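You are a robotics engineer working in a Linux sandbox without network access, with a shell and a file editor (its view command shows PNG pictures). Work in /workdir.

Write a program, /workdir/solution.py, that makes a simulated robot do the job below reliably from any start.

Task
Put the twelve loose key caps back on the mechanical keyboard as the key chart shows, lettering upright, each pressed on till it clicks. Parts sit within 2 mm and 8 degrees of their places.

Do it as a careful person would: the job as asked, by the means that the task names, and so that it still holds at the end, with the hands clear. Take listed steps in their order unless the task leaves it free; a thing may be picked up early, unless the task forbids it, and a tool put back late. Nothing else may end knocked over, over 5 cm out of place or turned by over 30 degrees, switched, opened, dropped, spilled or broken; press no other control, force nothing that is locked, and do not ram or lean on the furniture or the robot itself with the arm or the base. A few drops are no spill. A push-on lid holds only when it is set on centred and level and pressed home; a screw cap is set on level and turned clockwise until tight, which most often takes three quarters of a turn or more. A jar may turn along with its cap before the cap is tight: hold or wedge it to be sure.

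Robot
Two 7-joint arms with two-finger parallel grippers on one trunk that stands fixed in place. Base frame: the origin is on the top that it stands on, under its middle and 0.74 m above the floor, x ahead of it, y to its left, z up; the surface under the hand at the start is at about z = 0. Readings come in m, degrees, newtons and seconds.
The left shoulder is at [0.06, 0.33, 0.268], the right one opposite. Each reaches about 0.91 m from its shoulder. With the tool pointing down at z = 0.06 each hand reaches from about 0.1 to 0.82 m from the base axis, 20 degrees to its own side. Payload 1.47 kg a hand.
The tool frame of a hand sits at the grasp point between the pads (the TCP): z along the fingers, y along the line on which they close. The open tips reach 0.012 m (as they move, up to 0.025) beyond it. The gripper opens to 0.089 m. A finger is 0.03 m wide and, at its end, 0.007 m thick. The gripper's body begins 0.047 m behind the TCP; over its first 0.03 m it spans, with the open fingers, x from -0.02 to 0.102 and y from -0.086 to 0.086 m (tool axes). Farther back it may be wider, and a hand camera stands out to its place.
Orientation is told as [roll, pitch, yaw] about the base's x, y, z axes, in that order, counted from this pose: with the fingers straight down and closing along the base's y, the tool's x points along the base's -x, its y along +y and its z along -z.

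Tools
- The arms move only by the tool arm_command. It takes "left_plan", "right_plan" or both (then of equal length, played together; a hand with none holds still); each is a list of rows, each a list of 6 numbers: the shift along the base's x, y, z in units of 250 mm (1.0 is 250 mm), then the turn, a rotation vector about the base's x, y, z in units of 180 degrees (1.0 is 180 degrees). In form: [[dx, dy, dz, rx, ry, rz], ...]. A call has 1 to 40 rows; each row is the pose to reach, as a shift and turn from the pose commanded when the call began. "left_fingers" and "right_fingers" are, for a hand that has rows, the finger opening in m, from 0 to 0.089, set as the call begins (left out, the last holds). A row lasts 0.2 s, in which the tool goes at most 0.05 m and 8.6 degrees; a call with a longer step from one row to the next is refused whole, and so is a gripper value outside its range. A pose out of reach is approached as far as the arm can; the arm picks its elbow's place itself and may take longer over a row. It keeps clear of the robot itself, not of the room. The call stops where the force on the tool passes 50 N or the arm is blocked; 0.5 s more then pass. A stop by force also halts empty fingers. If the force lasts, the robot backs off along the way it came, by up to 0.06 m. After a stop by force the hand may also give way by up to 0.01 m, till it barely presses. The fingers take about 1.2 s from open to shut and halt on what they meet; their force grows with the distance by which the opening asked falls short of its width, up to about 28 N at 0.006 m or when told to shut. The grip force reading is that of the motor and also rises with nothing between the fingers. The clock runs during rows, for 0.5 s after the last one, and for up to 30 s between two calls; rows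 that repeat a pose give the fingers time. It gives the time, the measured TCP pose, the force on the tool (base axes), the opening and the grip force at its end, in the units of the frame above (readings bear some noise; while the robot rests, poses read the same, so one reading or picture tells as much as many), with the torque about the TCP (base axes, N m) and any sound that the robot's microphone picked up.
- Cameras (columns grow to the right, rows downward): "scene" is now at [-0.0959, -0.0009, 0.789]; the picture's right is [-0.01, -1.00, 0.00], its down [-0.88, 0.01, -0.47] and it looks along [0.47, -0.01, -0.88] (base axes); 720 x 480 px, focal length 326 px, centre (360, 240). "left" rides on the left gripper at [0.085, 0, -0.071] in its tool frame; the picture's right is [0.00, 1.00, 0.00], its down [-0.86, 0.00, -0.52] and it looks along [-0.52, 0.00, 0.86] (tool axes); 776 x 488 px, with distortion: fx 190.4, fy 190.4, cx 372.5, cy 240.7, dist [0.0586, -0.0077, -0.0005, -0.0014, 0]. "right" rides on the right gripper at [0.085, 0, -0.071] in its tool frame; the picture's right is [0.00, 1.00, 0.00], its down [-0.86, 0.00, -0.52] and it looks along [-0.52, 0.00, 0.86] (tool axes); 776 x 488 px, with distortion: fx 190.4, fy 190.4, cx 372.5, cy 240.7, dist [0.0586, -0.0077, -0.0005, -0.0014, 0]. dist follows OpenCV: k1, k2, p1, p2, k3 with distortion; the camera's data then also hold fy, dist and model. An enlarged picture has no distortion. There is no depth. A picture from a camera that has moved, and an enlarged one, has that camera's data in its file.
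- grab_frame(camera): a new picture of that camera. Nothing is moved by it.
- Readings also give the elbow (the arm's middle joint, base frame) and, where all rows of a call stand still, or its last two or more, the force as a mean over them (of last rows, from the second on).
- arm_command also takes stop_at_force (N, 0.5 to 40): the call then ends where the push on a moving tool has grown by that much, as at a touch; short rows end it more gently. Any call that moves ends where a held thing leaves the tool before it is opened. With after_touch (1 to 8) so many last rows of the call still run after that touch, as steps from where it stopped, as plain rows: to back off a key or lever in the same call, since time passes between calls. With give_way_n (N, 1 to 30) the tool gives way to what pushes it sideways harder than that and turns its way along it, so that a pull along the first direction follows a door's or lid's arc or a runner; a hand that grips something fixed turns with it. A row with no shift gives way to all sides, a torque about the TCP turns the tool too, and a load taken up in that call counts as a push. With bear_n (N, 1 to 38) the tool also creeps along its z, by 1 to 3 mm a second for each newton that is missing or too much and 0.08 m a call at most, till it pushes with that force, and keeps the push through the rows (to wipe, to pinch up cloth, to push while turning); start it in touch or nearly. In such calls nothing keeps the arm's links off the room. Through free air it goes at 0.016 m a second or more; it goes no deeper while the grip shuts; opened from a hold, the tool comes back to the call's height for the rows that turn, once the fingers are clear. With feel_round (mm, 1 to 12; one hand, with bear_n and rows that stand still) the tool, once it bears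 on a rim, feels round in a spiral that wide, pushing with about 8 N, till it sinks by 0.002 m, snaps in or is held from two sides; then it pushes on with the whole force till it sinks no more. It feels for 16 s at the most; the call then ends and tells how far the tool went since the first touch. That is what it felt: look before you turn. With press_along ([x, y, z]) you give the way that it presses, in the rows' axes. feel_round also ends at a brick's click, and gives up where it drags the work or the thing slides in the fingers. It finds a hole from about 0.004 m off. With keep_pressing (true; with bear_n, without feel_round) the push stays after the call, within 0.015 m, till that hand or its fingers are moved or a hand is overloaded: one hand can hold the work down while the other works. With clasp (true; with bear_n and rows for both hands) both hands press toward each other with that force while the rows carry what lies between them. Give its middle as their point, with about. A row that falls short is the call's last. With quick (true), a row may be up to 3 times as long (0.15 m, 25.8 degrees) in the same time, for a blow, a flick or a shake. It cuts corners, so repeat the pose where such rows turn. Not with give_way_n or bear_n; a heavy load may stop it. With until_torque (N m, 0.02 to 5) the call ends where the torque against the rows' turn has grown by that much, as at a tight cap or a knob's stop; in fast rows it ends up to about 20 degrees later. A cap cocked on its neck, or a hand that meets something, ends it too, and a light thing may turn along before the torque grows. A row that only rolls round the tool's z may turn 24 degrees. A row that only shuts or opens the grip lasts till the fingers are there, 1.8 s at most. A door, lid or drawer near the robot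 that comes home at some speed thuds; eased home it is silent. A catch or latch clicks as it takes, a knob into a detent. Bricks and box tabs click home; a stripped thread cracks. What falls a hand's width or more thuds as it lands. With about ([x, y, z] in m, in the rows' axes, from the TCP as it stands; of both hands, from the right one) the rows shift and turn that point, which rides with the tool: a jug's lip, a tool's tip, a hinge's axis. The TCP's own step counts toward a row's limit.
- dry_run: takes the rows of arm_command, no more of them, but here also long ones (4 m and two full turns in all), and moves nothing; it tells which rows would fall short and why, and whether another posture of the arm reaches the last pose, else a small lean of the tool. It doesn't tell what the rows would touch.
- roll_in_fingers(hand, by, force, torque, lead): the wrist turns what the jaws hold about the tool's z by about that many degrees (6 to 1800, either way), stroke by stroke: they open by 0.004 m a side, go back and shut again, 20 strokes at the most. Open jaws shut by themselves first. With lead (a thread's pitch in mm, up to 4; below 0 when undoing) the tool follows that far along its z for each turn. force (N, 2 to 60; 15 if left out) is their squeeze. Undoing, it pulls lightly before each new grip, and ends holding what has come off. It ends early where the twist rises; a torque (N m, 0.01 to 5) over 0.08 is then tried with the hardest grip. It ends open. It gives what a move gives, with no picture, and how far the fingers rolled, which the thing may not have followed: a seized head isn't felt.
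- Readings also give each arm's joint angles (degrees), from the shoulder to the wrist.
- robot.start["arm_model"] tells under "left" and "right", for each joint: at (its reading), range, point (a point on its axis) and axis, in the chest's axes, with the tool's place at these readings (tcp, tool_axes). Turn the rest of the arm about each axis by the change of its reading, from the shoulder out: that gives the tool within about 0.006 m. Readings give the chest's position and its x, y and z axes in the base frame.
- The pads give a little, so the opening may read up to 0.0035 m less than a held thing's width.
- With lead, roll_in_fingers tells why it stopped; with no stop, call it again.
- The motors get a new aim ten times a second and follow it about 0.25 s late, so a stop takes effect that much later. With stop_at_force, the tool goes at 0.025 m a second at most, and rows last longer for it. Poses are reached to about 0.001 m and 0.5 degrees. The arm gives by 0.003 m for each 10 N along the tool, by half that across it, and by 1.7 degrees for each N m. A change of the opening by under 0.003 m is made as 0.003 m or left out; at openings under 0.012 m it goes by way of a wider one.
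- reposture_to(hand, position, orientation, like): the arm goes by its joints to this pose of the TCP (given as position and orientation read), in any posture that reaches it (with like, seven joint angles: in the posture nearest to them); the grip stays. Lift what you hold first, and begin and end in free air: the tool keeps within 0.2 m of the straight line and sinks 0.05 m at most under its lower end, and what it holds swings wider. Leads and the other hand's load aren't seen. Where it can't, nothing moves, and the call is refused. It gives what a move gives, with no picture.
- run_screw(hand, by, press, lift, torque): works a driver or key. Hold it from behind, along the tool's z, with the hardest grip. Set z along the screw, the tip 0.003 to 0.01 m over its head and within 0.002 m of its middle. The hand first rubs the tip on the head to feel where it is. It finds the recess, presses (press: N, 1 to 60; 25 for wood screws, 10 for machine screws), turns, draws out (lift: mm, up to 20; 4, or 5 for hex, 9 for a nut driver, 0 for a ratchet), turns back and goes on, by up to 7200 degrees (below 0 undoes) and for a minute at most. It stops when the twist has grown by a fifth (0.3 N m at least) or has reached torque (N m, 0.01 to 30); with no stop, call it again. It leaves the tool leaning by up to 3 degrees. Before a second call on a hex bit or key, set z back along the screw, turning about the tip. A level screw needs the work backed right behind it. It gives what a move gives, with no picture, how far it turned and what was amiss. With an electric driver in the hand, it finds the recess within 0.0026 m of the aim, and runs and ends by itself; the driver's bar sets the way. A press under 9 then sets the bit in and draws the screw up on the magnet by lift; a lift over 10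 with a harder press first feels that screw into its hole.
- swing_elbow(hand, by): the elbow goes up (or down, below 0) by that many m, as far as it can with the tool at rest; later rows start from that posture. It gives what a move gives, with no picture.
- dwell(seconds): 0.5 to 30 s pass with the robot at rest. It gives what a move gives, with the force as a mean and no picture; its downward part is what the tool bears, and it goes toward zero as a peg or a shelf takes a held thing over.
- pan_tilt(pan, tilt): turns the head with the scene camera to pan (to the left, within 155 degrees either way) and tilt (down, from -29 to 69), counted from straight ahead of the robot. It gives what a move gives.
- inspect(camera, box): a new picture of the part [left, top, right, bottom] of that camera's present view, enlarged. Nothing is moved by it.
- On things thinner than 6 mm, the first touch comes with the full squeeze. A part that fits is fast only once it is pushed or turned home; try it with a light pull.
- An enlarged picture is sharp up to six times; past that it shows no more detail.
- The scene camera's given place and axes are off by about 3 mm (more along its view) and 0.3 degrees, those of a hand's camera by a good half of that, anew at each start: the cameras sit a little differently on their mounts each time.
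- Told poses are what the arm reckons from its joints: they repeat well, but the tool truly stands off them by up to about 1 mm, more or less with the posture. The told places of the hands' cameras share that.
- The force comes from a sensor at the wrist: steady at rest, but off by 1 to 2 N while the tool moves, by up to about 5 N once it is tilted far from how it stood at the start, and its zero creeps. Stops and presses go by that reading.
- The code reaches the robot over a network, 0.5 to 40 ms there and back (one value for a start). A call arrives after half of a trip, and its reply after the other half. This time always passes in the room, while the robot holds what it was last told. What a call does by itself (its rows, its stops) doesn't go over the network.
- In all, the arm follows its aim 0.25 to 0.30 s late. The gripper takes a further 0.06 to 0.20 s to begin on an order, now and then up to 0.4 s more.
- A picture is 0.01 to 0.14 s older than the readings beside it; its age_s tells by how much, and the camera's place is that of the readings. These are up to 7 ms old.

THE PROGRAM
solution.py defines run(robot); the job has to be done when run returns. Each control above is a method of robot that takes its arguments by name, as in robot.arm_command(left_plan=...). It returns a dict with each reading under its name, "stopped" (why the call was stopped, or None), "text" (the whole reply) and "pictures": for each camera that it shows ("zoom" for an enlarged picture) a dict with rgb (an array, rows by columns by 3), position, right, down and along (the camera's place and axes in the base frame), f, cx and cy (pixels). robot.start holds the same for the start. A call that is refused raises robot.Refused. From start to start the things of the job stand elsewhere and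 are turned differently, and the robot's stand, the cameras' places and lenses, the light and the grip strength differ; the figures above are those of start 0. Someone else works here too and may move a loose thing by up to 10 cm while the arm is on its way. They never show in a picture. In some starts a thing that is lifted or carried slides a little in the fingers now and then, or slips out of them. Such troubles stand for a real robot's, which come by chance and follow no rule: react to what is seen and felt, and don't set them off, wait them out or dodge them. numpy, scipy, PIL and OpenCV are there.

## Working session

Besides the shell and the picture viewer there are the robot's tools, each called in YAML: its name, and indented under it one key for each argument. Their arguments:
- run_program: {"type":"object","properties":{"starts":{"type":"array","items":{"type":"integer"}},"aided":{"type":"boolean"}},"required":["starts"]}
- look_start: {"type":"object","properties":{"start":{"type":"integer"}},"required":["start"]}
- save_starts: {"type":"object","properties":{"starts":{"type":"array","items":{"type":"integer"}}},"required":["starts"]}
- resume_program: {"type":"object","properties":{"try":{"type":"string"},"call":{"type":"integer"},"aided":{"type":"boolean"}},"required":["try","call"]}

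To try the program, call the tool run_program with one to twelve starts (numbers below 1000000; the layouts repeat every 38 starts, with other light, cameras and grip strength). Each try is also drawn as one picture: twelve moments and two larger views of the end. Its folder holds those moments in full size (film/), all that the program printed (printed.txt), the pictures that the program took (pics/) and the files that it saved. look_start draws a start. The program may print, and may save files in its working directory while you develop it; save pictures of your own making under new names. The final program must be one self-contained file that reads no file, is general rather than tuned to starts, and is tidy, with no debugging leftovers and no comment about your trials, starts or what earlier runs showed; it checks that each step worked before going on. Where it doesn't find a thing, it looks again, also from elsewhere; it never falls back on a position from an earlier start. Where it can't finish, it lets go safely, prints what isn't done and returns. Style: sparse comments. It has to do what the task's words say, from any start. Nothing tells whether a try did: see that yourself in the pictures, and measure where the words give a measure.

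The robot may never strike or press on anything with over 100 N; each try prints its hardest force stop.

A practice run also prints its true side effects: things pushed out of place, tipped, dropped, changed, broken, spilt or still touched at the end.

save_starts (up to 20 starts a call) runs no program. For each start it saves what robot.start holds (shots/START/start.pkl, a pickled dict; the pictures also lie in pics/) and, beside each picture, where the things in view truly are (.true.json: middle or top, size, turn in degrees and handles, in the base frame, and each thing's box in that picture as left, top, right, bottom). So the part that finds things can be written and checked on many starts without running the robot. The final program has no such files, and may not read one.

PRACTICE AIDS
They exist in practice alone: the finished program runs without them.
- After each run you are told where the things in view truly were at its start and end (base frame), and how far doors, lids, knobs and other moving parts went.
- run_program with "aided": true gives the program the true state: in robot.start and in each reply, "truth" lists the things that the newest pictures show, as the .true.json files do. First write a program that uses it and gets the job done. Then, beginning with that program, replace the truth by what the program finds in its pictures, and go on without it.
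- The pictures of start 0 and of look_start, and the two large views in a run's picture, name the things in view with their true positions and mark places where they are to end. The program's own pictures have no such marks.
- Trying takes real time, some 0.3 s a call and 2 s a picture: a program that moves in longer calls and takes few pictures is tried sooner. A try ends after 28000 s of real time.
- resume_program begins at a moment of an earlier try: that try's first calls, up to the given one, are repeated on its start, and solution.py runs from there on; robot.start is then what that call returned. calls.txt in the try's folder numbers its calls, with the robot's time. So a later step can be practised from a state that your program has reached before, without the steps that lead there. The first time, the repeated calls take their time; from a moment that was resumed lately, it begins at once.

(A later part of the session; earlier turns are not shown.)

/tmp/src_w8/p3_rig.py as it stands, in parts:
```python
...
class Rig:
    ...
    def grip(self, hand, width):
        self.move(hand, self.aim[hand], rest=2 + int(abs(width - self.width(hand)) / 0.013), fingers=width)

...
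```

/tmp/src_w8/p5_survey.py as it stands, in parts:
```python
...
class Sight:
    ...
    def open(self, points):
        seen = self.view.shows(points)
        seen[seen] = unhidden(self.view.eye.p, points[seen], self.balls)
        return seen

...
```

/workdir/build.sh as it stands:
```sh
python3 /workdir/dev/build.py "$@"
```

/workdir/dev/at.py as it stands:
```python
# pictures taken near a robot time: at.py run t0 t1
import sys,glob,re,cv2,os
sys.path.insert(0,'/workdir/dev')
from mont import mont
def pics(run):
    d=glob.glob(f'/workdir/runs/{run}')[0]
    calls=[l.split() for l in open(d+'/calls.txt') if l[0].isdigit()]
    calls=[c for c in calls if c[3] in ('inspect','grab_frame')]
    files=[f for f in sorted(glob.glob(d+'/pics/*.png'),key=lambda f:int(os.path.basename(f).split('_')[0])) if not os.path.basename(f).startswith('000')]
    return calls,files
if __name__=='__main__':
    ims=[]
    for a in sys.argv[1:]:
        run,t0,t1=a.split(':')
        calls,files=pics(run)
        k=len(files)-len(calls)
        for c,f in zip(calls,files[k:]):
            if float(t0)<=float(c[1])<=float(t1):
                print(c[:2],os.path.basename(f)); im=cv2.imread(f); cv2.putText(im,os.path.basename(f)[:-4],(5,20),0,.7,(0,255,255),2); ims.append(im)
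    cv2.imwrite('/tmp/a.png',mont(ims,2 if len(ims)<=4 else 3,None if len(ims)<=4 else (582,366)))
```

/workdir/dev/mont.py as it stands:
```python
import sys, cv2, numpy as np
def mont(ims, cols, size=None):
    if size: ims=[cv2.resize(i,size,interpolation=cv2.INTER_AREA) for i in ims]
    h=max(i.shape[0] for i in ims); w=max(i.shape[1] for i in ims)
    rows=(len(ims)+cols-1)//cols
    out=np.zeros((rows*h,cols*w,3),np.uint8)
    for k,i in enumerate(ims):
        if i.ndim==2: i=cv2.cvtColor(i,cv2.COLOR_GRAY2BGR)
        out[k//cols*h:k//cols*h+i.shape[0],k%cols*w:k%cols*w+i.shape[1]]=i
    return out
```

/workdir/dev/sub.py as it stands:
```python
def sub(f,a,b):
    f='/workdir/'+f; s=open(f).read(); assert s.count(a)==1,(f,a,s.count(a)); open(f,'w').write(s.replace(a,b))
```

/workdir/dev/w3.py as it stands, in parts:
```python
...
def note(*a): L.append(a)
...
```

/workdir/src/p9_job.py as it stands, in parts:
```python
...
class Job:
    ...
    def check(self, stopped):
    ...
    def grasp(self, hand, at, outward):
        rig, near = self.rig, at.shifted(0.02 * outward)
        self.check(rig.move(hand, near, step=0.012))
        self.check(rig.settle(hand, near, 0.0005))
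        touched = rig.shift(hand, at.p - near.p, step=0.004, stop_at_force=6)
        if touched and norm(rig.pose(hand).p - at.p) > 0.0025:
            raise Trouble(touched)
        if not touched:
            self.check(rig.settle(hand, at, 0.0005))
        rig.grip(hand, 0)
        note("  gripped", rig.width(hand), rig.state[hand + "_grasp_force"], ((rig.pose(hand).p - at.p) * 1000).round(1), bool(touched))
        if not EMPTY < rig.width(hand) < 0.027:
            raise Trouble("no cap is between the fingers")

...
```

```bash
cd /workdir; ls runs/054_start168; head -5 runs/054_start168/calls.txt; awk '{print NF}' runs/054_start168/calls.txt | sort | uniq -c; grep -i "stop\|force" runs/054_start168/calls.txt runs/054_start168/printed.txt | head; cp solution.py /tmp/final_w9.py; md5sum solution.py
```

```text
calls.txt
film
film.png
pics
printed.txt
solution.py
1 1.6 s pan_tilt
2 1.6 s grab_frame
3 3.8 s arm_command
4 5.5 s arm_command
5 5.6 s grab_frame
    556 4
0fe262cef521203ce09f725883c0a4eb  solution.py
```

```bash
cd /workdir; python3 - <<'E'
L=[l.split() for l in open('runs/054_start168/calls.txt')]
t=0; line=''
for n,s,_,name in L:
    d=float(s)-t; t=float(s)
    if name=='arm_command': line+=f' {d:.1f}'
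    elif name=='reposture_to':
        if line and not line.endswith('R'): print(line); line=f'{n} t{t:.0f}'
        line+=' R'
    elif name=='inspect': line+=' i'
    elif name=='grab_frame': line+=' g'
print(line)
E
```

```text
 g 2.2 1.7 g
6 t9 R i
8 t12 R R i g g g i i i i i i i i i i i i
26 t22 R R i i 1.1 1.6 0.9 2.2 i 2.4
37 t33 R R i 1.0 1.0 i 1.4 1.0 0.9 1.0 1.2 1.1 1.2 1.1 1.2 1.2 1.1 1.2 1.1 1.0 1.6 1.5 i 1.7
62 t59 R R i i 1.1 1.0 1.6 0.9 1.0 0.9 2.0 i 2.5
76 t73 R R i 1.0 i 1.3 0.9 1.0 1.0 1.1 1.2 1.1 1.2 1.1 1.2 1.1 1.2 1.2 0.7 1.6 1.5 i 1.7
100 t98 R i i 1.1 1.8 2.1 i 2.4
109 t108 R R i 1.1 0.9 1.0 i 1.2 1.0 1.0 0.9 1.2 1.2 1.1 1.2 1.1 1.2 1.1 0.8 1.6 1.3 i 1.6
133 t133 R i i 1.1 0.9 1.0 1.5 2.0 i 2.5
144 t144 R R i 1.0 1.0 0.9 1.0 i 1.2 1.0 1.0 0.9 1.2 1.1 1.2 1.2 1.1 1.2 0.7 1.6 1.5 i 1.6
168 t170 R R i i 1.1 1.7 1.0 2.1 i 2.4
179 t181 R R i 1.1 0.9 i 1.2 1.1 1.2 1.1 1.2 1.1 1.2 1.2 0.7 1.8 1.5 i 1.7
199 t204 R i i 1.0 1.6 0.9 1.0 2.1 i 2.4
210 t217 R R i 1.0 0.9 1.0 0.9 i 1.2 1.0 0.9 1.0 1.1 1.2 1.1 1.2 1.1 1.2 1.2 0.7 1.6 1.3 i 1.5
235 t242 R R i i 1.0 1.0 1.6 2.1 i 2.6
246 t253 R R i 1.0 1.0 i 1.4 0.9 1.0 0.9 1.2 1.2 1.1 1.2 1.1 1.2 1.1 0.8 2.0 1.5 i 1.6
269 t278 R i i 1.1 0.9 1.0 0.9 1.6 2.2 i 2.3
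281 t291 R R i 1.0 1.0 i 1.5 1.0 0.9 1.0 1.1 1.2 1.2 1.1 1.2 1.1 1.2 0.8 1.5 1.7 i 2.3
304 t315 R R i i 1.1 1.0 0.9 1.0 1.7 0.9 1.0 1.0 2.1 i 2.4
320 t332 R 1.7 3.8 1.0 1.8 1.5
327 t343 R i i 1.2 0.9 1.0 1.1 1.5 1.0 0.9 1.0 2.1 i 2.5
342 t358 R R i 1.1 0.9 1.0 1.0 i 1.3 1.2 1.2 1.1 1.2 1.1 1.2 1.2 1.1 1.2 0.7 1.6 1.5 i 1.9
366 t384 R R i 1.0 1.0 1.6 0.9 1.0 1.0 2.1 i 2.4
379 t399 R R i 1.0 0.9 1.0 0.9 i 1.2 1.0 0.9 1.0 1.2 1.1 1.2 1.1 1.2 1.2 0.7 1.4 1.5 i
402 t423 R R R i 1.1 0.9 1.0 1.0 1.7 2.2 i 2.6
415 t440 R 1.1 3.8 1.0 1.8 1.3 1.4
423 t452 R R R R i 1.1 1.0 1.5 2.2 i 2.6
435 t468 R R i 1.8 1.0 0.9 1.0 i 1.4 0.9 1.0 0.9 1.2 1.1 1.2 1.1 1.2 1.2 1.1 1.2 0.9 1.4 1.6 i 2.7
461 t497 R R R i 1.2 1.0 0.9 1.8 1.1 i 2.3
473 t510 R R R R 1.0 4.3 1.1 1.7 1.6
483 t527 R i g 1.2
488 t532 R g g g i i i i i i i i i i 2.7
503 t541 R R i 1.1 1.0 1.0 0.9 1.6 2.1 i 2.6
515 t554 R R 1.7 3.7 1.0 1.7 1.4
523 t570 R i 1.1 1.7 1.0 1.0 0.9 2.2 i 2.5
534 t582 R R i 1.0 1.0 i 1.4 0.9 1.0 1.0 1.1 1.2 1.1 1.2 1.1 1.2 1.2 0.7 1.4 1.5 i
556 t604 R
```

```bash
cd /workdir; sed -n 459,490p runs/054_start168/calls.txt | tr '\n' ';'; python3 dev/at.py 054_start168:497:533
```

```text
459 491.8 s inspect;460 494.5 s arm_command;461 496.9 s reposture_to;462 499.0 s reposture_to;463 499.8 s reposture_to;464 499.9 s dry_run;465 499.9 s inspect;466 501.1 s arm_command;467 502.1 s arm_command;468 503.0 s arm_command;469 504.8 s arm_command;470 505.9 s arm_command;471 506.0 s inspect;472 508.3 s arm_command;473 509.9 s reposture_to;474 511.8 s reposture_to;475 513.5 s reposture_to;476 515.2 s reposture_to;477 515.2 s dry_run;478 516.2 s arm_command;479 520.5 s arm_command;480 521.6 s arm_command;481 523.3 s arm_command;482 524.9 s arm_command;483 527.4 s reposture_to;484 527.5 s dry_run;485 527.5 s inspect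;486 527.7 s grab_frame;487 528.9 s arm_command;488 532.5 s reposture_to;489 532.5 s grab_frame;490 532.6 s grab_frame;['465', '499.9'] 509_zoom.png
['471', '506.0'] 516_zoom.png
['485', '527.5'] 530_zoom.png
['486', '527.7'] 531_right.png
['489', '532.5'] 535_scene.png
['490', '532.6'] 536_left.png
['491', '532.6'] 537_right.png
```

View /tmp/a.png

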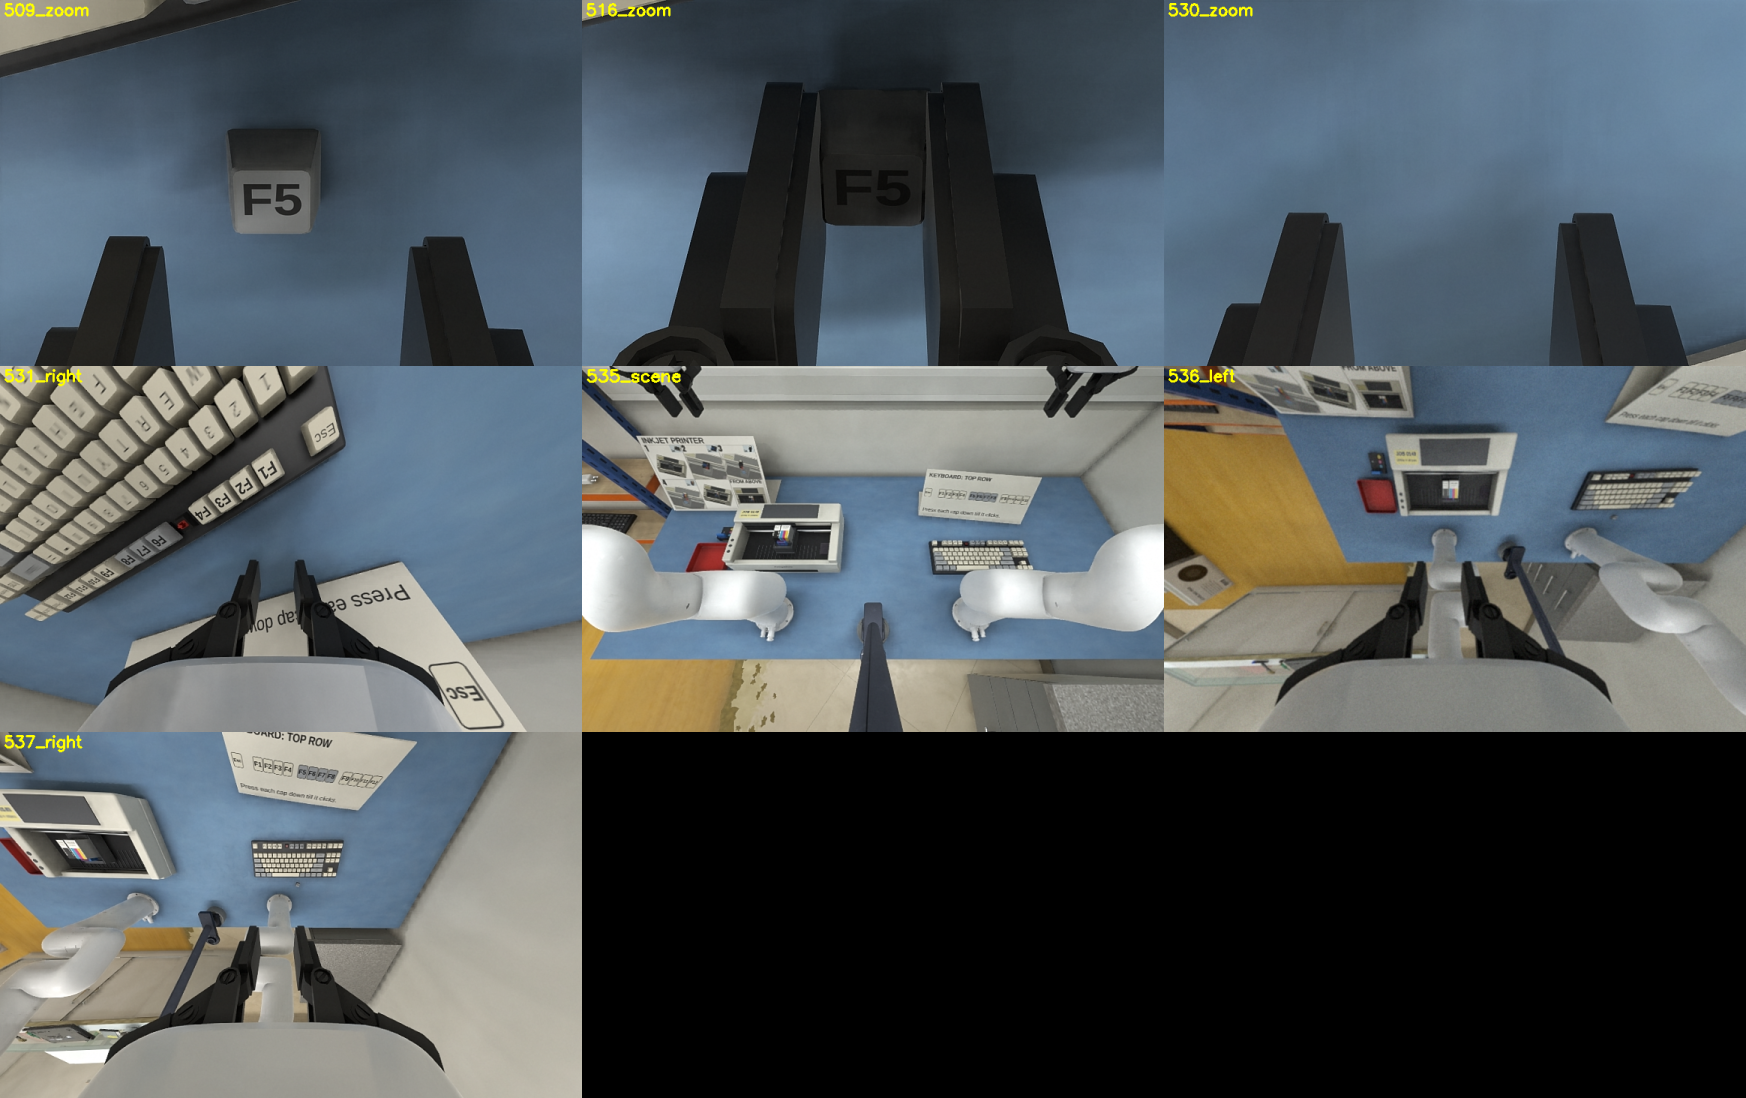

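```bash
cd /workdir; cat > solution.py <<'E'
def run(robot):
    s = robot.start
    print({k: s[k] for k in s if k.startswith("right") or k in ("stopped", "t")})
    r = robot.arm_command(right_plan=[[0] * 6] * 5, right_fingers=0.0)
    print({k: r[k] for k in r if k.startswith("right") or k in ("stopped", "t")})
    r = robot.arm_command(right_plan=[[0] * 6] * 5, right_fingers=0.0)
    print({k: r[k] for k in r if k.startswith("right") or k in ("stopped", "t")})
E
```

```text
(no output)
```

resume_program:
  try: "054_start168"
  call: 469

```text
start 168: the program ran to its end; ended at 510 s after 2 calls; force stops 0; side effects: key cap is still touched; picture: runs/055_start168/film.png
truly, at the start (base frame, m): key cap middle [0.165, -0.076, 0.006], turned 159.0 degrees; key cap middle [0.388, -0.214, 0.006], turned 37.0 degrees; key cap middle [0.471, -0.66, 0.006], turned 118.0 degrees; key cap middle [0.161, -0.61, 0.006], turned 119.0 degrees; key cap middle [0.17, -0.416, 0.006], turned -105.0 degrees; key cap middle [0.292, -0.188, 0.006], turned -164.0 degrees; key cap middle [0.31, -0.629, 0.006], turned 1.0 degrees; key cap middle [0.195, -0.168, 0.006], turned -150.0 degrees; key cap middle [0.119, -0.106, 0.006], turned 80.0 degrees; key cap middle [0.379, -0.113, 0.006], turned 67.0 degrees; key cap middle [0.363, -0.623, 0.006], turned -169.0 degrees; key cap middle [0.411, -0.536, 0.006], turned -77.0 degrees; colour ink cartridge middle [0.321, 0.299, 0.11], turned -90.0 degrees; key chart middle [0.538, -0.41, 0.089], turned -97.0 degrees; black ink cartridge middle [0.321, 0.326, 0.11], turned -90.0 degrees; clogged print head middle [0.316, 0.31, 0.095], turned -90.0 degrees
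truly, at the end (base frame, m): key cap middle [0.334, -0.274, 0.03], turned -90.0 degrees; key cap middle [0.334, -0.293, 0.03], turned -89.0 degrees; key cap middle [0.334, -0.312, 0.03], turned -90.0 degrees; key cap middle [0.334, -0.331, 0.03], turned -90.0 degrees; key cap middle [0.17, -0.415, 0.006], turned -105.0 degrees; key cap middle [0.334, -0.378, 0.03], turned -90.0 degrees; key cap middle [0.334, -0.397, 0.03], turned -90.0 degrees; key cap middle [0.334, -0.416, 0.03], turned -89.0 degrees; key cap middle [0.334, -0.464, 0.03], turned -90.0 degrees; key cap middle [0.334, -0.502, 0.03], turned -89.0 degrees; mechanical keyboard middle [0.279, -0.4, 0.018], turned -90.0 degrees; key chart middle [0.538, -0.41, 0.089], turned -97.0 degrees
{'stopped': None, 't': 506.1, 'right_position': [0.1698, -0.4151, 0.031], 'right_orientation': [0.2, 0.1, 164.6], 'right_force': [0.0, 0.1, 0.3], 'right_ft_torque': [0.0, 0.0, 0.01], 'right_width': 0.0335, 'right_grasp_force': 0.1, 'right_joint angles': [43.8, -27.7, -60.0, 172.0, 131.0, -32.5, -133.6], 'right_elbow': [0.0099, -0.4411, 0.5401], "right joints allow a turn about the tool's z of": [90.0, -30.0]}
{'stopped': None, 't': 508.2, 'right_position': [0.1697, -0.4151, 0.031], 'right_orientation': [0.1, 0.6, 164.6], 'right_force': [-0.2, 0.1, 0.4], 'right_mean force': [-0.14, 0.07, 0.45], 'right_ft_torque': [0.0, -0.04, 0.01], 'right_width': 0.0157, 'right_grasp_force': 28.0, 'right_joint angles': [42.7, -28.2, -59.1, 172.4, 130.5, -32.3, -133.3], 'right_elbow': [0.0061, -0.4411, 0.5389], "right joints allow a turn about the tool's z of": [100.0, -30.0]}
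{'stopped': None, 't': 509.8, 'right_position': [0.1697, -0.4151, 0.031], 'right_orientation': [0.1, 0.6, 164.6], 'right_force': [-0.2, 0.1, 0.5], 'right_mean force': [-0.17, 0.07, 0.43], 'right_ft_torque': [-0.01, -0.03, 0.01], 'right_width': 0.0157, 'right_grasp_force': 28.1, 'right_joint angles': [42.7, -28.2, -59.1, 172.4, 130.5, -32.3, -133.3], 'right_elbow': [0.0061, -0.4411, 0.5389], "right joints allow a turn about the tool's z of": [100.0, -30.0]}
```

```bash
cd /workdir; cat > solution.py <<'E'
def run(robot):
    print(robot.start["text"][:900])
E
```

```text
(no output)
```

resume_program:
  try: "054_start168"
  call: 470

```text
start 168: the program ran to its end; ended at 508 s after 0 calls; force stops 0; side effects: key cap is still touched; picture: runs/056_start168/film.png
truly, at the start (base frame, m): key cap middle [0.165, -0.076, 0.006], turned 159.0 degrees; key cap middle [0.388, -0.214, 0.006], turned 37.0 degrees; key cap middle [0.471, -0.66, 0.006], turned 118.0 degrees; key cap middle [0.161, -0.61, 0.006], turned 119.0 degrees; key cap middle [0.17, -0.416, 0.006], turned -105.0 degrees; key cap middle [0.292, -0.188, 0.006], turned -164.0 degrees; key cap middle [0.31, -0.629, 0.006], turned 1.0 degrees; key cap middle [0.195, -0.168, 0.006], turned -150.0 degrees; key cap middle [0.119, -0.106, 0.006], turned 80.0 degrees; key cap middle [0.379, -0.113, 0.006], turned 67.0 degrees; key cap middle [0.363, -0.623, 0.006], turned -169.0 degrees; key cap middle [0.411, -0.536, 0.006], turned -77.0 degrees; colour ink cartridge middle [0.321, 0.299, 0.11], turned -90.0 degrees; key chart middle [0.538, -0.41, 0.089], turned -97.0 degrees; black ink cartridge middle [0.321, 0.326, 0.11], turned -90.0 degrees; clogged print head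 middle [0.316, 0.31, 0.095], turned -90.0 degrees
truly, at the end (base frame, m): key cap middle [0.334, -0.274, 0.03], turned -90.0 degrees; key cap middle [0.334, -0.293, 0.03], turned -89.0 degrees; key cap middle [0.334, -0.312, 0.03], turned -90.0 degrees; key cap middle [0.334, -0.331, 0.03], turned -90.0 degrees; key cap middle [0.17, -0.415, 0.006], turned -105.0 degrees; key cap middle [0.334, -0.378, 0.03], turned -90.0 degrees; key cap middle [0.334, -0.397, 0.03], turned -90.0 degrees; key cap middle [0.334, -0.416, 0.03], turned -89.0 degrees; key cap middle [0.334, -0.445, 0.03], turned -90.0 degrees; key cap middle [0.334, -0.464, 0.03], turned -90.0 degrees; key cap middle [0.334, -0.483, 0.03], turned -90.0 degrees; key cap middle [0.334, -0.502, 0.03], turned -89.0 degrees; mechanical keyboard middle [0.279, -0.4, 0.018], turned -90.0 degrees; key chart middle [0.538, -0.41, 0.089], turned -97.0 degrees
t: 508.2
left_position: [0.3209, 0.3306, 0.5742]
left_orientation: [-0.1, -0.1, -180.0]
left_force: [0.2, 0.8, 0.1]
left_mean force: [0.22, 0.84, 0.01]
left_ft_torque: [-0.12, 0.02, 0.0]
left_width: 0.03
left_grasp_force: 0.1
left_joint angles: [0.4, -20.0, -0.2, 75.0, -0.2, 125.1, 0.1]
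left_elbow: [0.0092, 0.331, 0.5609]
right_position: [0.1696, -0.4151, 0.031]
right_orientation: [0.1, 0.6, 164.6]
right_force: [-0.2, 0.0, 0.4]
right_mean force: [-0.14, 0.07, 0.45]
right_ft_torque: [0.0, -0.03, 0.01]
right_width: 0.0157
right_grasp_force: 28.5
right_joint angles: [42.7, -28.2, -59.1, 172.4, 130.5, -32.3, -133.3]
right_elbow: [0.0059, -0.4409, 0.5391]
right joints allow a turn about the tool's z of: [100.0, -30.0]
chest position: [-0.0, -0.0, 0.268]
chest axes: [[1.0, 0.0, 0.0], [0.0, 1.0, 0.0], [0.0, 0.0, 1.0]]
head pan, tilt: [0.0, 62.1]
```

```bash
cd /workdir; python3 - <<'E'
exec(open('dev/sub.py').read())
sub('src/p9_job.py','''        rig.grip(hand, 0)
        note("  gripped"''','''        rig.grip(hand, 0)
        self.check(rig.state["stopped"])
        note("  gripped"''')
E
sh build.sh final; python3 dev/lint.py; awk 'length>120{print FNR": "length}' solution.py; diff /tmp/final_w9.py solution.py; md5sum solution.py
```

```text
1892 lines
unused def __mul__
undefined set()
1646a1647
>         self.check(rig.state["stopped"])
05b0aa06d0ac07f8d17ee9ca64716419  solution.py
```

run_program:
  starts: [176,177,178,179,180,181,182,183,184,185,186,187]

```text
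start 176: the program ran to its end; ended at 553 s after 511 calls; force stops 0; side effects: none; picture: runs/057_start176/film.png
truly, at the start (base frame, m): key cap middle [0.211, 0.283, 0.006], turned -28.0 degrees; key cap middle [0.185, 0.166, 0.006], turned -85.0 degrees; key cap middle [0.24, -0.269, 0.006], turned 35.0 degrees; key cap middle [0.059, -0.218, 0.006], turned -33.0 degrees; key cap middle [0.12, -0.192, 0.006], turned 15.0 degrees; key cap middle [0.337, 0.329, 0.006], turned -114.0 degrees; key cap middle [0.331, -0.275, 0.006], turned -179.0 degrees; key cap middle [0.101, -0.086, 0.006], turned -17.0 degrees; key cap middle [0.157, 0.251, 0.006], turned -165.0 degrees; key cap middle [0.333, 0.11, 0.006], turned 4.0 degrees; key cap middle [0.273, -0.358, 0.006], turned 160.0 degrees; key cap middle [0.334, -0.132, 0.006], turned 124.0 degrees; key chart middle [0.492, -0.04, 0.089], turned -81.0 degrees; mechanical keyboard middle [0.23, -0.05, 0.018], turned -90.0 degrees
truly, at the end (base frame, m): key cap middle [0.285, 0.076, 0.03], turned -90.0 degrees; key cap middle [0.285, 0.057, 0.03], turned -90.0 degrees; key cap middle [0.285, 0.038, 0.03], turned -90.0 degrees; key cap middle [0.285, 0.019, 0.03], turned -90.0 degrees; key cap middle [0.285, -0.01, 0.03], turned -90.0 degrees; key cap middle [0.285, -0.029, 0.03], turned -90.0 degrees; key cap middle [0.285, -0.048, 0.03], turned -90.0 degrees; key cap middle [0.285, -0.067, 0.03], turned -90.0 degrees; key cap middle [0.285, -0.096, 0.03], turned -90.0 degrees; key cap middle [0.284, -0.115, 0.03], turned -90.0 degrees; key cap middle [0.284, -0.134, 0.03], turned -90.0 degrees; key cap middle [0.284, -0.153, 0.03], turned -90.0 degrees
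All twelve caps are on.

start 177: the program ran to its end; ended at 562 s after 532 calls; force stops 0; side effects: none; picture: runs/057_start177/film.png
truly, at the start (base frame, m): key cap middle [0.186, 0.372, 0.006], turned -158.0 degrees; key cap middle [0.152, 0.313, 0.006], turned -17.0 degrees; key cap middle [0.103, -0.189, 0.006], turned -33.0 degrees; key cap middle [0.256, -0.262, 0.006], turned -92.0 degrees; key cap middle [0.12, -0.093, 0.006], turned 54.0 degrees; key cap middle [0.297, 0.284, 0.006], turned 80.0 degrees; key cap middle [0.245, -0.17, 0.006], turned -30.0 degrees; key cap middle [0.12, 0.065, 0.006], turned 120.0 degrees; key cap middle [0.232, 0.279, 0.006], turned 100.0 degrees; key cap middle [0.36, 0.294, 0.006], turned 77.0 degrees; key cap middle [0.415, -0.313, 0.006], turned -42.0 degrees; key cap middle [0.35, 0.041, 0.006], turned -88.0 degrees; key chart middle [0.468, 0.132, 0.089], turned -88.0 degrees; mechanical keyboard middle [0.23, 0.05, 0.018], turned -90.0 degrees
truly, at the end (base frame, m): key cap middle [0.285, 0.177, 0.03], turned -91.0 degrees; key cap middle [0.285, 0.158, 0.03], turned -91.0 degrees; key cap middle [0.285, 0.139, 0.03], turned -90.0 degrees; key cap middle [0.285, 0.12, 0.03], turned -90.0 degrees; key cap middle [0.285, 0.091, 0.03], turned -90.0 degrees; key cap middle [0.285, 0.072, 0.03], turned -90.0 degrees; key cap middle [0.285, 0.053, 0.03], turned -90.0 degrees; key cap middle [0.285, 0.034, 0.03], turned -90.0 degrees; key cap middle [0.285, 0.005, 0.03], turned -91.0 degrees; key cap middle [0.285, -0.014, 0.03], turned -90.0 degrees; key cap middle [0.285, -0.033, 0.03], turned -90.0 degrees; key cap middle [0.285, -0.052, 0.03], turned -89.0 degrees
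All twelve caps are on.

start 178: the program ran to its end; ended at 483 s after 469 calls; force stops 0; side effects: none; picture: runs/057_start178/film.png
truly, at the start (base frame, m): key cap middle [0.315, -0.017, 0.006], turned 6.0 degrees; key cap middle [0.232, -0.065, 0.006], turned -40.0 degrees; key cap middle [0.191, -0.598, 0.006], turned -115.0 degrees; key cap middle [0.139, -0.571, 0.006], turned 57.0 degrees; key cap middle [0.135, -0.26, 0.006], turned 20.0 degrees; key cap middle [0.256, 0.019, 0.006], turned -102.0 degrees; key cap middle [0.381, -0.569, 0.006], turned -5.0 degrees; key cap middle [0.111, -0.115, 0.006], turned -21.0 degrees; key cap middle [0.124, -0.054, 0.006], turned -153.0 degrees; key cap middle [0.414, -0.204, 0.006], turned -95.0 degrees; key cap middle [0.213, -0.732, 0.006], turned 170.0 degrees; key cap middle [0.32, -0.519, 0.006], turned -46.0 degrees; key chart middle [0.561, -0.291, 0.089], turned -103.0 degrees; mechanical keyboard middle [0.28, -0.3, 0.018], turned -90.0 degrees
truly, at the end (base frame, m): key cap middle [0.334, -0.174, 0.03], turned -90.0 degrees; key cap middle [0.334, -0.193, 0.03], turned -90.0 degrees; key cap middle [0.334, -0.212, 0.03], turned -90.0 degrees; key cap middle [0.334, -0.231, 0.03], turned -90.0 degrees; key cap middle [0.334, -0.26, 0.03], turned -90.0 degrees; key cap middle [0.334, -0.279, 0.03], turned -90.0 degrees; key cap middle [0.334, -0.298, 0.03], turned -90.0 degrees; key cap middle [0.334, -0.317, 0.03], turned -90.0 degrees; key cap middle [0.334, -0.345, 0.03], turned -90.0 degrees; key cap middle [0.334, -0.364, 0.03], turned -90.0 degrees; key cap middle [0.334, -0.383, 0.03], turned -90.0 degrees; key cap middle [0.334, -0.402, 0.03], turned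 -90.0 degrees
All twelve caps are on.

start 179: the program ran to its end; ended at 588 s after 552 calls; force stops 0; side effects: none; picture: runs/057_start179/film.png
truly, at the start (base frame, m): key cap middle [0.222, 0.144, 0.006], turned -48.0 degrees; key cap middle [0.126, -0.083, 0.006], turned -34.0 degrees; key cap middle [0.275, -0.539, 0.006], turned -109.0 degrees; key cap middle [0.136, -0.525, 0.006], turned 41.0 degrees; key cap middle [0.092, -0.44, 0.006], turned 164.0 degrees; key cap middle [0.354, -0.035, 0.006], turned 93.0 degrees; key cap middle [0.267, -0.474, 0.006], turned -97.0 degrees; key cap middle [0.062, -0.242, 0.006], turned -117.0 degrees; key cap middle [0.355, -0.246, 0.006], turned 24.0 degrees; key cap middle [0.472, -0.539, 0.006], turned -55.0 degrees; key cap middle [0.333, -0.325, 0.006], turned -63.0 degrees; key chart middle [0.486, -0.159, 0.089], turned -93.0 degrees; mechanical keyboard middle [0.23, -0.25, 0.018], turned -90.0 degrees
truly, at the end (base frame, m): key cap middle [0.285, -0.124, 0.03], turned -90.0 degrees; key cap middle [0.285, -0.143, 0.03], turned -90.0 degrees; key cap middle [0.285, -0.162, 0.03], turned -91.0 degrees; key cap middle [0.285, -0.181, 0.03], turned -91.0 degrees; key cap middle [0.285, -0.21, 0.03], turned -90.0 degrees; key cap middle [0.285, -0.229, 0.03], turned -90.0 degrees; key cap middle [0.285, -0.248, 0.03], turned -90.0 degrees; key cap middle [0.285, -0.267, 0.03], turned -90.0 degrees; key cap middle [0.285, -0.296, 0.03], turned -90.0 degrees; key cap middle [0.285, -0.315, 0.03], turned -90.0 degrees; key cap middle [0.285, -0.334, 0.03], turned -90.0 degrees; key cap middle [0.285, -0.353, 0.03], turned -90.0 degrees
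All twelve caps are on.

start 180: the program ran to its end; ended at 596 s after 539 calls; force stops 0; side effects: none; picture: runs/057_start180/film.png
truly, at the start (base frame, m): key cap middle [0.303, 0.29, 0.006], turned -27.0 degrees; key cap middle [0.251, 0.185, 0.006], turned 52.0 degrees; key cap middle [0.222, -0.312, 0.006], turned 147.0 degrees; key cap middle [0.265, -0.36, 0.006], turned 165.0 degrees; key cap middle [0.091, -0.158, 0.006], turned -76.0 degrees; key cap middle [0.309, 0.205, 0.006], turned -69.0 degrees; key cap middle [0.173, -0.292, 0.006], turned -84.0 degrees; key cap middle [0.019, 0.205, 0.006], turned -70.0 degrees; key cap middle [0.35, -0.049, 0.006], turned 4.0 degrees; key cap middle [0.339, -0.343, 0.006], turned -41.0 degrees; key cap middle [0.351, -0.218, 0.006], turned 149.0 degrees; key chart middle [0.498, 0.024, 0.089], turned -90.0 degrees; mechanical keyboard middle [0.23, -0.05, 0.018], turned -90.0 degrees
truly, at the end (base frame, m): key cap middle [0.285, 0.076, 0.03], turned -90.0 degrees; key cap middle [0.285, 0.057, 0.03], turned -90.0 degrees; key cap middle [0.285, 0.038, 0.03], turned -91.0 degrees; key cap middle [0.285, 0.019, 0.03], turned -91.0 degrees; key cap middle [0.285, -0.01, 0.03], turned -90.0 degrees; key cap middle [0.285, -0.029, 0.03], turned -90.0 degrees; key cap middle [0.285, -0.048, 0.03], turned -90.0 degrees; key cap middle [0.285, -0.067, 0.03], turned -90.0 degrees; key cap middle [0.285, -0.095, 0.03], turned -90.0 degrees; key cap middle [0.285, -0.114, 0.03], turned -90.0 degrees; key cap middle [0.285, -0.133, 0.03], turned -90.0 degrees; key cap middle [0.285, -0.153, 0.03], turned -90.0 degrees
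All twelve caps are on.

start 181: the program ran to its end; ended at 535 s after 510 calls; force stops 0; side effects: none; picture: runs/057_start181/film.png
truly, at the start (base frame, m): key cap middle [0.247, -0.034, 0.006], turned 49.0 degrees; key cap middle [0.349, -0.102, 0.006], turned -83.0 degrees; key cap middle [0.298, -0.725, 0.006], turned 162.0 degrees; key cap middle [0.166, -0.674, 0.006], turned -67.0 degrees; key cap middle [0.148, -0.587, 0.006], turned 31.0 degrees; key cap middle [0.332, -0.004, 0.006], turned -78.0 degrees; key cap middle [0.092, -0.644, 0.006], turned 146.0 degrees; key cap middle [0.076, -0.114, 0.006], turned -167.0 degrees; key cap middle [0.137, 0.041, 0.006], turned 179.0 degrees; key cap middle [0.338, -0.293, 0.006], turned -138.0 degrees; key cap middle [0.241, -0.646, 0.006], turned -35.0 degrees; key cap middle [0.241, -0.572, 0.006], turned 114.0 degrees; key chart middle [0.508, -0.377, 0.089], turned -88.0 degrees
truly, at the end (base frame, m): key cap middle [0.285, -0.224, 0.03], turned -90.0 degrees; key cap middle [0.285, -0.243, 0.03], turned -90.0 degrees; key cap middle [0.285, -0.262, 0.03], turned -90.0 degrees; key cap middle [0.285, -0.281, 0.03], turned -90.0 degrees; key cap middle [0.285, -0.31, 0.03], turned -90.0 degrees; key cap middle [0.285, -0.329, 0.03], turned -90.0 degrees; key cap middle [0.285, -0.348, 0.03], turned -90.0 degrees; key cap middle [0.285, -0.367, 0.03], turned -90.0 degrees; key cap middle [0.285, -0.395, 0.03], turned -91.0 degrees; key cap middle [0.285, -0.414, 0.03], turned -90.0 degrees; key cap middle [0.285, -0.433, 0.03], turned -90.0 degrees; key cap middle [0.285, -0.452, 0.03], turned -90.0 degrees
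a cap is not where it was
All twelve caps are on.

start 182: the program ran to its end; ended at 604 s after 562 calls; force stops 0; side effects: none; picture: runs/057_start182/film.png
truly, at the start (base frame, m): key cap middle [0.345, -0.1, 0.006], turned -174.0 degrees; key cap middle [0.283, -0.155, 0.006], turned 29.0 degrees; key cap middle [0.245, -0.67, 0.006], turned -162.0 degrees; key cap middle [0.187, -0.667, 0.006], turned 112.0 degrees; key cap middle [0.153, -0.337, 0.006], turned 140.0 degrees; key cap middle [0.318, 0.021, 0.006], turned 150.0 degrees; key cap middle [0.161, -0.586, 0.006], turned -81.0 degrees; key cap middle [0.098, -0.249, 0.006], turned 74.0 degrees; key cap middle [0.162, -0.071, 0.006], turned 94.0 degrees; key cap middle [0.459, -0.112, 0.006], turned 26.0 degrees; key cap middle [0.401, -0.665, 0.006], turned 154.0 degrees; key cap middle [0.391, -0.604, 0.006], turned 172.0 degrees; colour ink cartridge middle [0.321, 0.299, 0.11], turned -90.0 degrees; inkjet printer middle [0.34, 0.31, 0.063], turned -90.0 degrees; black ink cartridge middle [0.321, 0.326, 0.11], turned -90.0 degrees; clogged print head middle [0.316, 0.31, 0.095], turned -90.0 degrees
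truly, at the end (base frame, m): key cap middle [0.335, -0.273, 0.03], turned -90.0 degrees; key cap middle [0.335, -0.292, 0.03], turned -90.0 degrees; key cap middle [0.335, -0.311, 0.03], turned -90.0 degrees; key cap middle [0.335, -0.33, 0.03], turned -90.0 degrees; key cap middle [0.335, -0.359, 0.03], turned -90.0 degrees; key cap middle [0.335, -0.378, 0.03], turned -90.0 degrees; key cap middle [0.335, -0.397, 0.03], turned -90.0 degrees; key cap middle [0.335, -0.416, 0.03], turned -90.0 degrees; key cap middle [0.335, -0.445, 0.03], turned -90.0 degrees; key cap middle [0.335, -0.464, 0.03], turned -90.0 degrees; key cap middle [0.335, -0.483, 0.03], turned -90.0 degrees; key cap middle [0.335, -0.502, 0.03], turned -90.0 degrees
the left hand cannot go on from there
All twelve caps are on.

start 183: the program ran to its end; ended at 568 s after 535 calls; force stops 0; side effects: none; picture: runs/057_start183/film.png
truly, at the start (base frame, m): key cap middle [0.235, -0.029, 0.006], turned 11.0 degrees; key cap middle [0.279, -0.033, 0.006], turned 4.0 degrees; key cap middle [0.135, -0.66, 0.006], turned 27.0 degrees; key cap middle [0.291, -0.665, 0.006], turned 82.0 degrees; key cap middle [0.103, -0.469, 0.006], turned 81.0 degrees; key cap middle [0.385, -0.022, 0.006], turned -149.0 degrees; key cap middle [0.179, -0.561, 0.006], turned -104.0 degrees; key cap middle [0.136, -0.175, 0.006], turned 107.0 degrees; key cap middle [0.113, -0.057, 0.006], turned 32.0 degrees; key cap middle [0.388, -0.172, 0.006], turned -6.0 degrees; key cap middle [0.335, -0.562, 0.006], turned 120.0 degrees; key cap middle [0.28, -0.569, 0.006], turned 18.0 degrees; key chart middle [0.556, -0.257, 0.089], turned -81.0 degrees
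truly, at the end (base frame, m): key cap middle [0.334, -0.174, 0.03], turned -90.0 degrees; key cap middle [0.334, -0.193, 0.03], turned -90.0 degrees; key cap middle [0.334, -0.212, 0.03], turned -90.0 degrees; key cap middle [0.334, -0.231, 0.03], turned -90.0 degrees; key cap middle [0.334, -0.259, 0.03], turned -90.0 degrees; key cap middle [0.334, -0.278, 0.03], turned -90.0 degrees; key cap middle [0.334, -0.297, 0.03], turned -90.0 degrees; key cap middle [0.334, -0.317, 0.03], turned -90.0 degrees; key cap middle [0.334, -0.345, 0.03], turned -90.0 degrees; key cap middle [0.334, -0.364, 0.03], turned -90.0 degrees; key cap middle [0.334, -0.383, 0.03], turned -90.0 degrees; key cap middle [0.334, -0.402, 0.03], turned -90.0 degrees
All twelve caps are on.

start 184: the program ran to its end; ended at 590 s after 528 calls; force stops 0; side effects: none; picture: runs/057_start184/film.png
truly, at the start (base frame, m): key cap middle [0.235, 0.286, 0.006], turned 137.0 degrees; key cap middle [0.302, 0.235, 0.006], turned 76.0 degrees; key cap middle [0.244, -0.336, 0.006], turned -102.0 degrees; key cap middle [0.187, -0.278, 0.006], turned -153.0 degrees; key cap middle [0.047, -0.206, 0.006], turned -171.0 degrees; key cap middle [0.376, 0.304, 0.006], turned -9.0 degrees; key cap middle [0.193, -0.238, 0.006], turned -7.0 degrees; key cap middle [0.068, 0.039, 0.006], turned -42.0 degrees; key cap middle [0.178, 0.309, 0.006], turned 81.0 degrees; key cap middle [0.253, 0.232, 0.006], turned 150.0 degrees; key cap middle [0.244, -0.225, 0.006], turned 142.0 degrees; key cap middle [0.344, 0.001, 0.006], turned 19.0 degrees; key chart middle [0.478, -0.05, 0.089], turned -82.0 degrees; mechanical keyboard middle [0.23, 0.0, 0.018], turned -90.0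 degrees
truly, at the end (base frame, m): key cap middle [0.285, 0.126, 0.03], turned -90.0 degrees; key cap middle [0.285, 0.107, 0.03], turned -90.0 degrees; key cap middle [0.285, 0.088, 0.03], turned -90.0 degrees; key cap middle [0.285, 0.069, 0.03], turned -90.0 degrees; key cap middle [0.285, 0.04, 0.03], turned -90.0 degrees; key cap middle [0.285, 0.021, 0.03], turned -90.0 degrees; key cap middle [0.285, 0.002, 0.03], turned -90.0 degrees; key cap middle [0.285, -0.017, 0.03], turned -90.0 degrees; key cap middle [0.285, -0.046, 0.03], turned -90.0 degrees; key cap middle [0.285, -0.065, 0.03], turned -90.0 degrees; key cap middle [0.285, -0.084, 0.03], turned -90.0 degrees; key cap middle [0.285, -0.103, 0.03], turned -90.0 degrees
All twelve caps are on.

start 185: the program ran to its end; ended at 602 s after 546 calls; force stops 0; side effects: none; picture: runs/057_start185/film.png
truly, at the start (base frame, m): key cap middle [0.303, 0.304, 0.006], turned -70.0 degrees; key cap middle [0.231, 0.324, 0.006], turned -149.0 degrees; key cap middle [0.244, -0.367, 0.006], turned 84.0 degrees; key cap middle [0.238, -0.229, 0.006], turned -57.0 degrees; key cap middle [0.068, 0.075, 0.006], turned 107.0 degrees; key cap middle [0.232, 0.468, 0.006], turned -76.0 degrees; key cap middle [0.103, -0.054, 0.006], turned 139.0 degrees; key cap middle [0.007, 0.099, 0.006], turned 46.0 degrees; key cap middle [0.358, 0.11, 0.006], turned 161.0 degrees; key cap middle [0.341, -0.249, 0.006], turned -131.0 degrees; key cap middle [0.359, 0.028, 0.006], turned -72.0 degrees; key chart middle [0.482, 0.069, 0.089], turned -90.0 degrees; mechanical keyboard middle [0.23, 0.05, 0.018], turned -90.0 degrees
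truly, at the end (base frame, m): key cap middle [0.285, 0.177, 0.03], turned -90.0 degrees; key cap middle [0.285, 0.158, 0.03], turned -89.0 degrees; key cap middle [0.285, 0.139, 0.03], turned -89.0 degrees; key cap middle [0.285, 0.12, 0.03], turned -90.0 degrees; key cap middle [0.285, 0.091, 0.03], turned -90.0 degrees; key cap middle [0.285, 0.072, 0.03], turned -90.0 degrees; key cap middle [0.285, 0.053, 0.03], turned -90.0 degrees; key cap middle [0.285, 0.034, 0.03], turned -90.0 degrees; key cap middle [0.285, 0.006, 0.03], turned -90.0 degrees; key cap middle [0.285, -0.013, 0.03], turned -90.0 degrees; key cap middle [0.285, -0.032, 0.03], turned -90.0 degrees; key cap middle [0.285, -0.051, 0.03], turned -90.0 degrees
All twelve caps are on.

start 186: the program ran to its end; ended at 623 s after 568 calls; force stops 0; side effects: none; picture: runs/057_start186/film.png
truly, at the start (base frame, m): key cap middle [0.158, 0.17, 0.006], turned 42.0 degrees; key cap middle [0.087, 0.076, 0.006], turned 1.0 degrees; key cap middle [0.187, -0.448, 0.006], turned -89.0 degrees; key cap middle [0.222, -0.486, 0.006], turned 3.0 degrees; key cap middle [0.048, -0.402, 0.006], turned -92.0 degrees; key cap middle [0.304, 0.166, 0.006], turned 64.0 degrees; key cap middle [0.269, -0.417, 0.006], turned -20.0 degrees; key cap middle [0.092, -0.071, 0.006], turned 29.0 degrees; key cap middle [0.245, 0.114, 0.006], turned 90.0 degrees; key cap middle [0.331, 0.055, 0.006], turned 145.0 degrees; key cap middle [0.313, -0.507, 0.006], turned -120.0 degrees; key cap middle [0.351, -0.23, 0.006], turned 130.0 degrees; key chart middle [0.474, -0.165, 0.089], turned -89.0 degrees; mechanical keyboard middle [0.23, -0.15, 0.018], turned -90.0 degrees
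truly, at the end (base frame, m): key cap middle [0.286, -0.024, 0.03], turned -90.0 degrees; key cap middle [0.286, -0.043, 0.03], turned -90.0 degrees; key cap middle [0.285, -0.062, 0.03], turned -90.0 degrees; key cap middle [0.285, -0.082, 0.03], turned -90.0 degrees; key cap middle [0.285, -0.11, 0.03], turned -90.0 degrees; key cap middle [0.285, -0.129, 0.03], turned -90.0 degrees; key cap middle [0.285, -0.148, 0.03], turned -90.0 degrees; key cap middle [0.285, -0.167, 0.03], turned -91.0 degrees; key cap middle [0.285, -0.196, 0.03], turned -90.0 degrees; key cap middle [0.285, -0.215, 0.03], turned -90.0 degrees; key cap middle [0.285, -0.234, 0.03], turned -90.0 degrees; key cap middle [0.285, -0.253, 0.03], turned -90.0 degrees
the right hand cannot go on from there
the right hand cannot go on from there
a cap slipped out of the fingers
All twelve caps are on.

start 187: the program ran to its end; ended at 566 s after 515 calls; force stops 0; side effects: none; picture: runs/057_start187/film.png
truly, at the start (base frame, m): key cap middle [0.392, -0.112, 0.006], turned 32.0 degrees; key cap middle [0.125, -0.107, 0.006], turned 33.0 degrees; key cap middle [0.145, -0.718, 0.006], turned 55.0 degrees; key cap middle [0.22, -0.701, 0.006], turned 97.0 degrees; key cap middle [0.041, -0.404, 0.006], turned -14.0 degrees; key cap middle [0.388, -0.059, 0.006], turned 39.0 degrees; key cap middle [0.164, -0.471, 0.006], turned -168.0 degrees; key cap middle [0.088, -0.236, 0.006], turned -104.0 degrees; key cap middle [0.251, -0.071, 0.006], turned 147.0 degrees; key cap middle [0.382, -0.336, 0.006], turned -151.0 degrees; key cap middle [0.251, -0.591, 0.006], turned -25.0 degrees; key cap middle [0.422, -0.475, 0.006], turned 3.0 degrees; key chart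 middle [0.556, -0.298, 0.089], turned -84.0 degrees; mechanical keyboard middle [0.28, -0.3, 0.018], turned -90.0 degrees; colour ink cartridge middle [0.321, 0.399, 0.11], turned -90.0 degrees
truly, at the end (base frame, m): key cap middle [0.335, -0.174, 0.03], turned -90.0 degrees; key cap middle [0.335, -0.193, 0.03], turned -90.0 degrees; key cap middle [0.335, -0.212, 0.03], turned -90.0 degrees; key cap middle [0.335, -0.231, 0.03], turned -90.0 degrees; key cap middle [0.335, -0.26, 0.03], turned -91.0 degrees; key cap middle [0.335, -0.279, 0.03], turned -90.0 degrees; key cap middle [0.335, -0.298, 0.03], turned -90.0 degrees; key cap middle [0.334, -0.317, 0.03], turned -90.0 degrees; key cap middle [0.334, -0.346, 0.03], turned -90.0 degrees; key cap middle [0.334, -0.365, 0.03], turned -90.0 degrees; key cap middle [0.334, -0.384, 0.03], turned -90.0 degrees; key cap middle [0.334, -0.403, 0.03], turned -90.0 degrees
All twelve caps are on.
```

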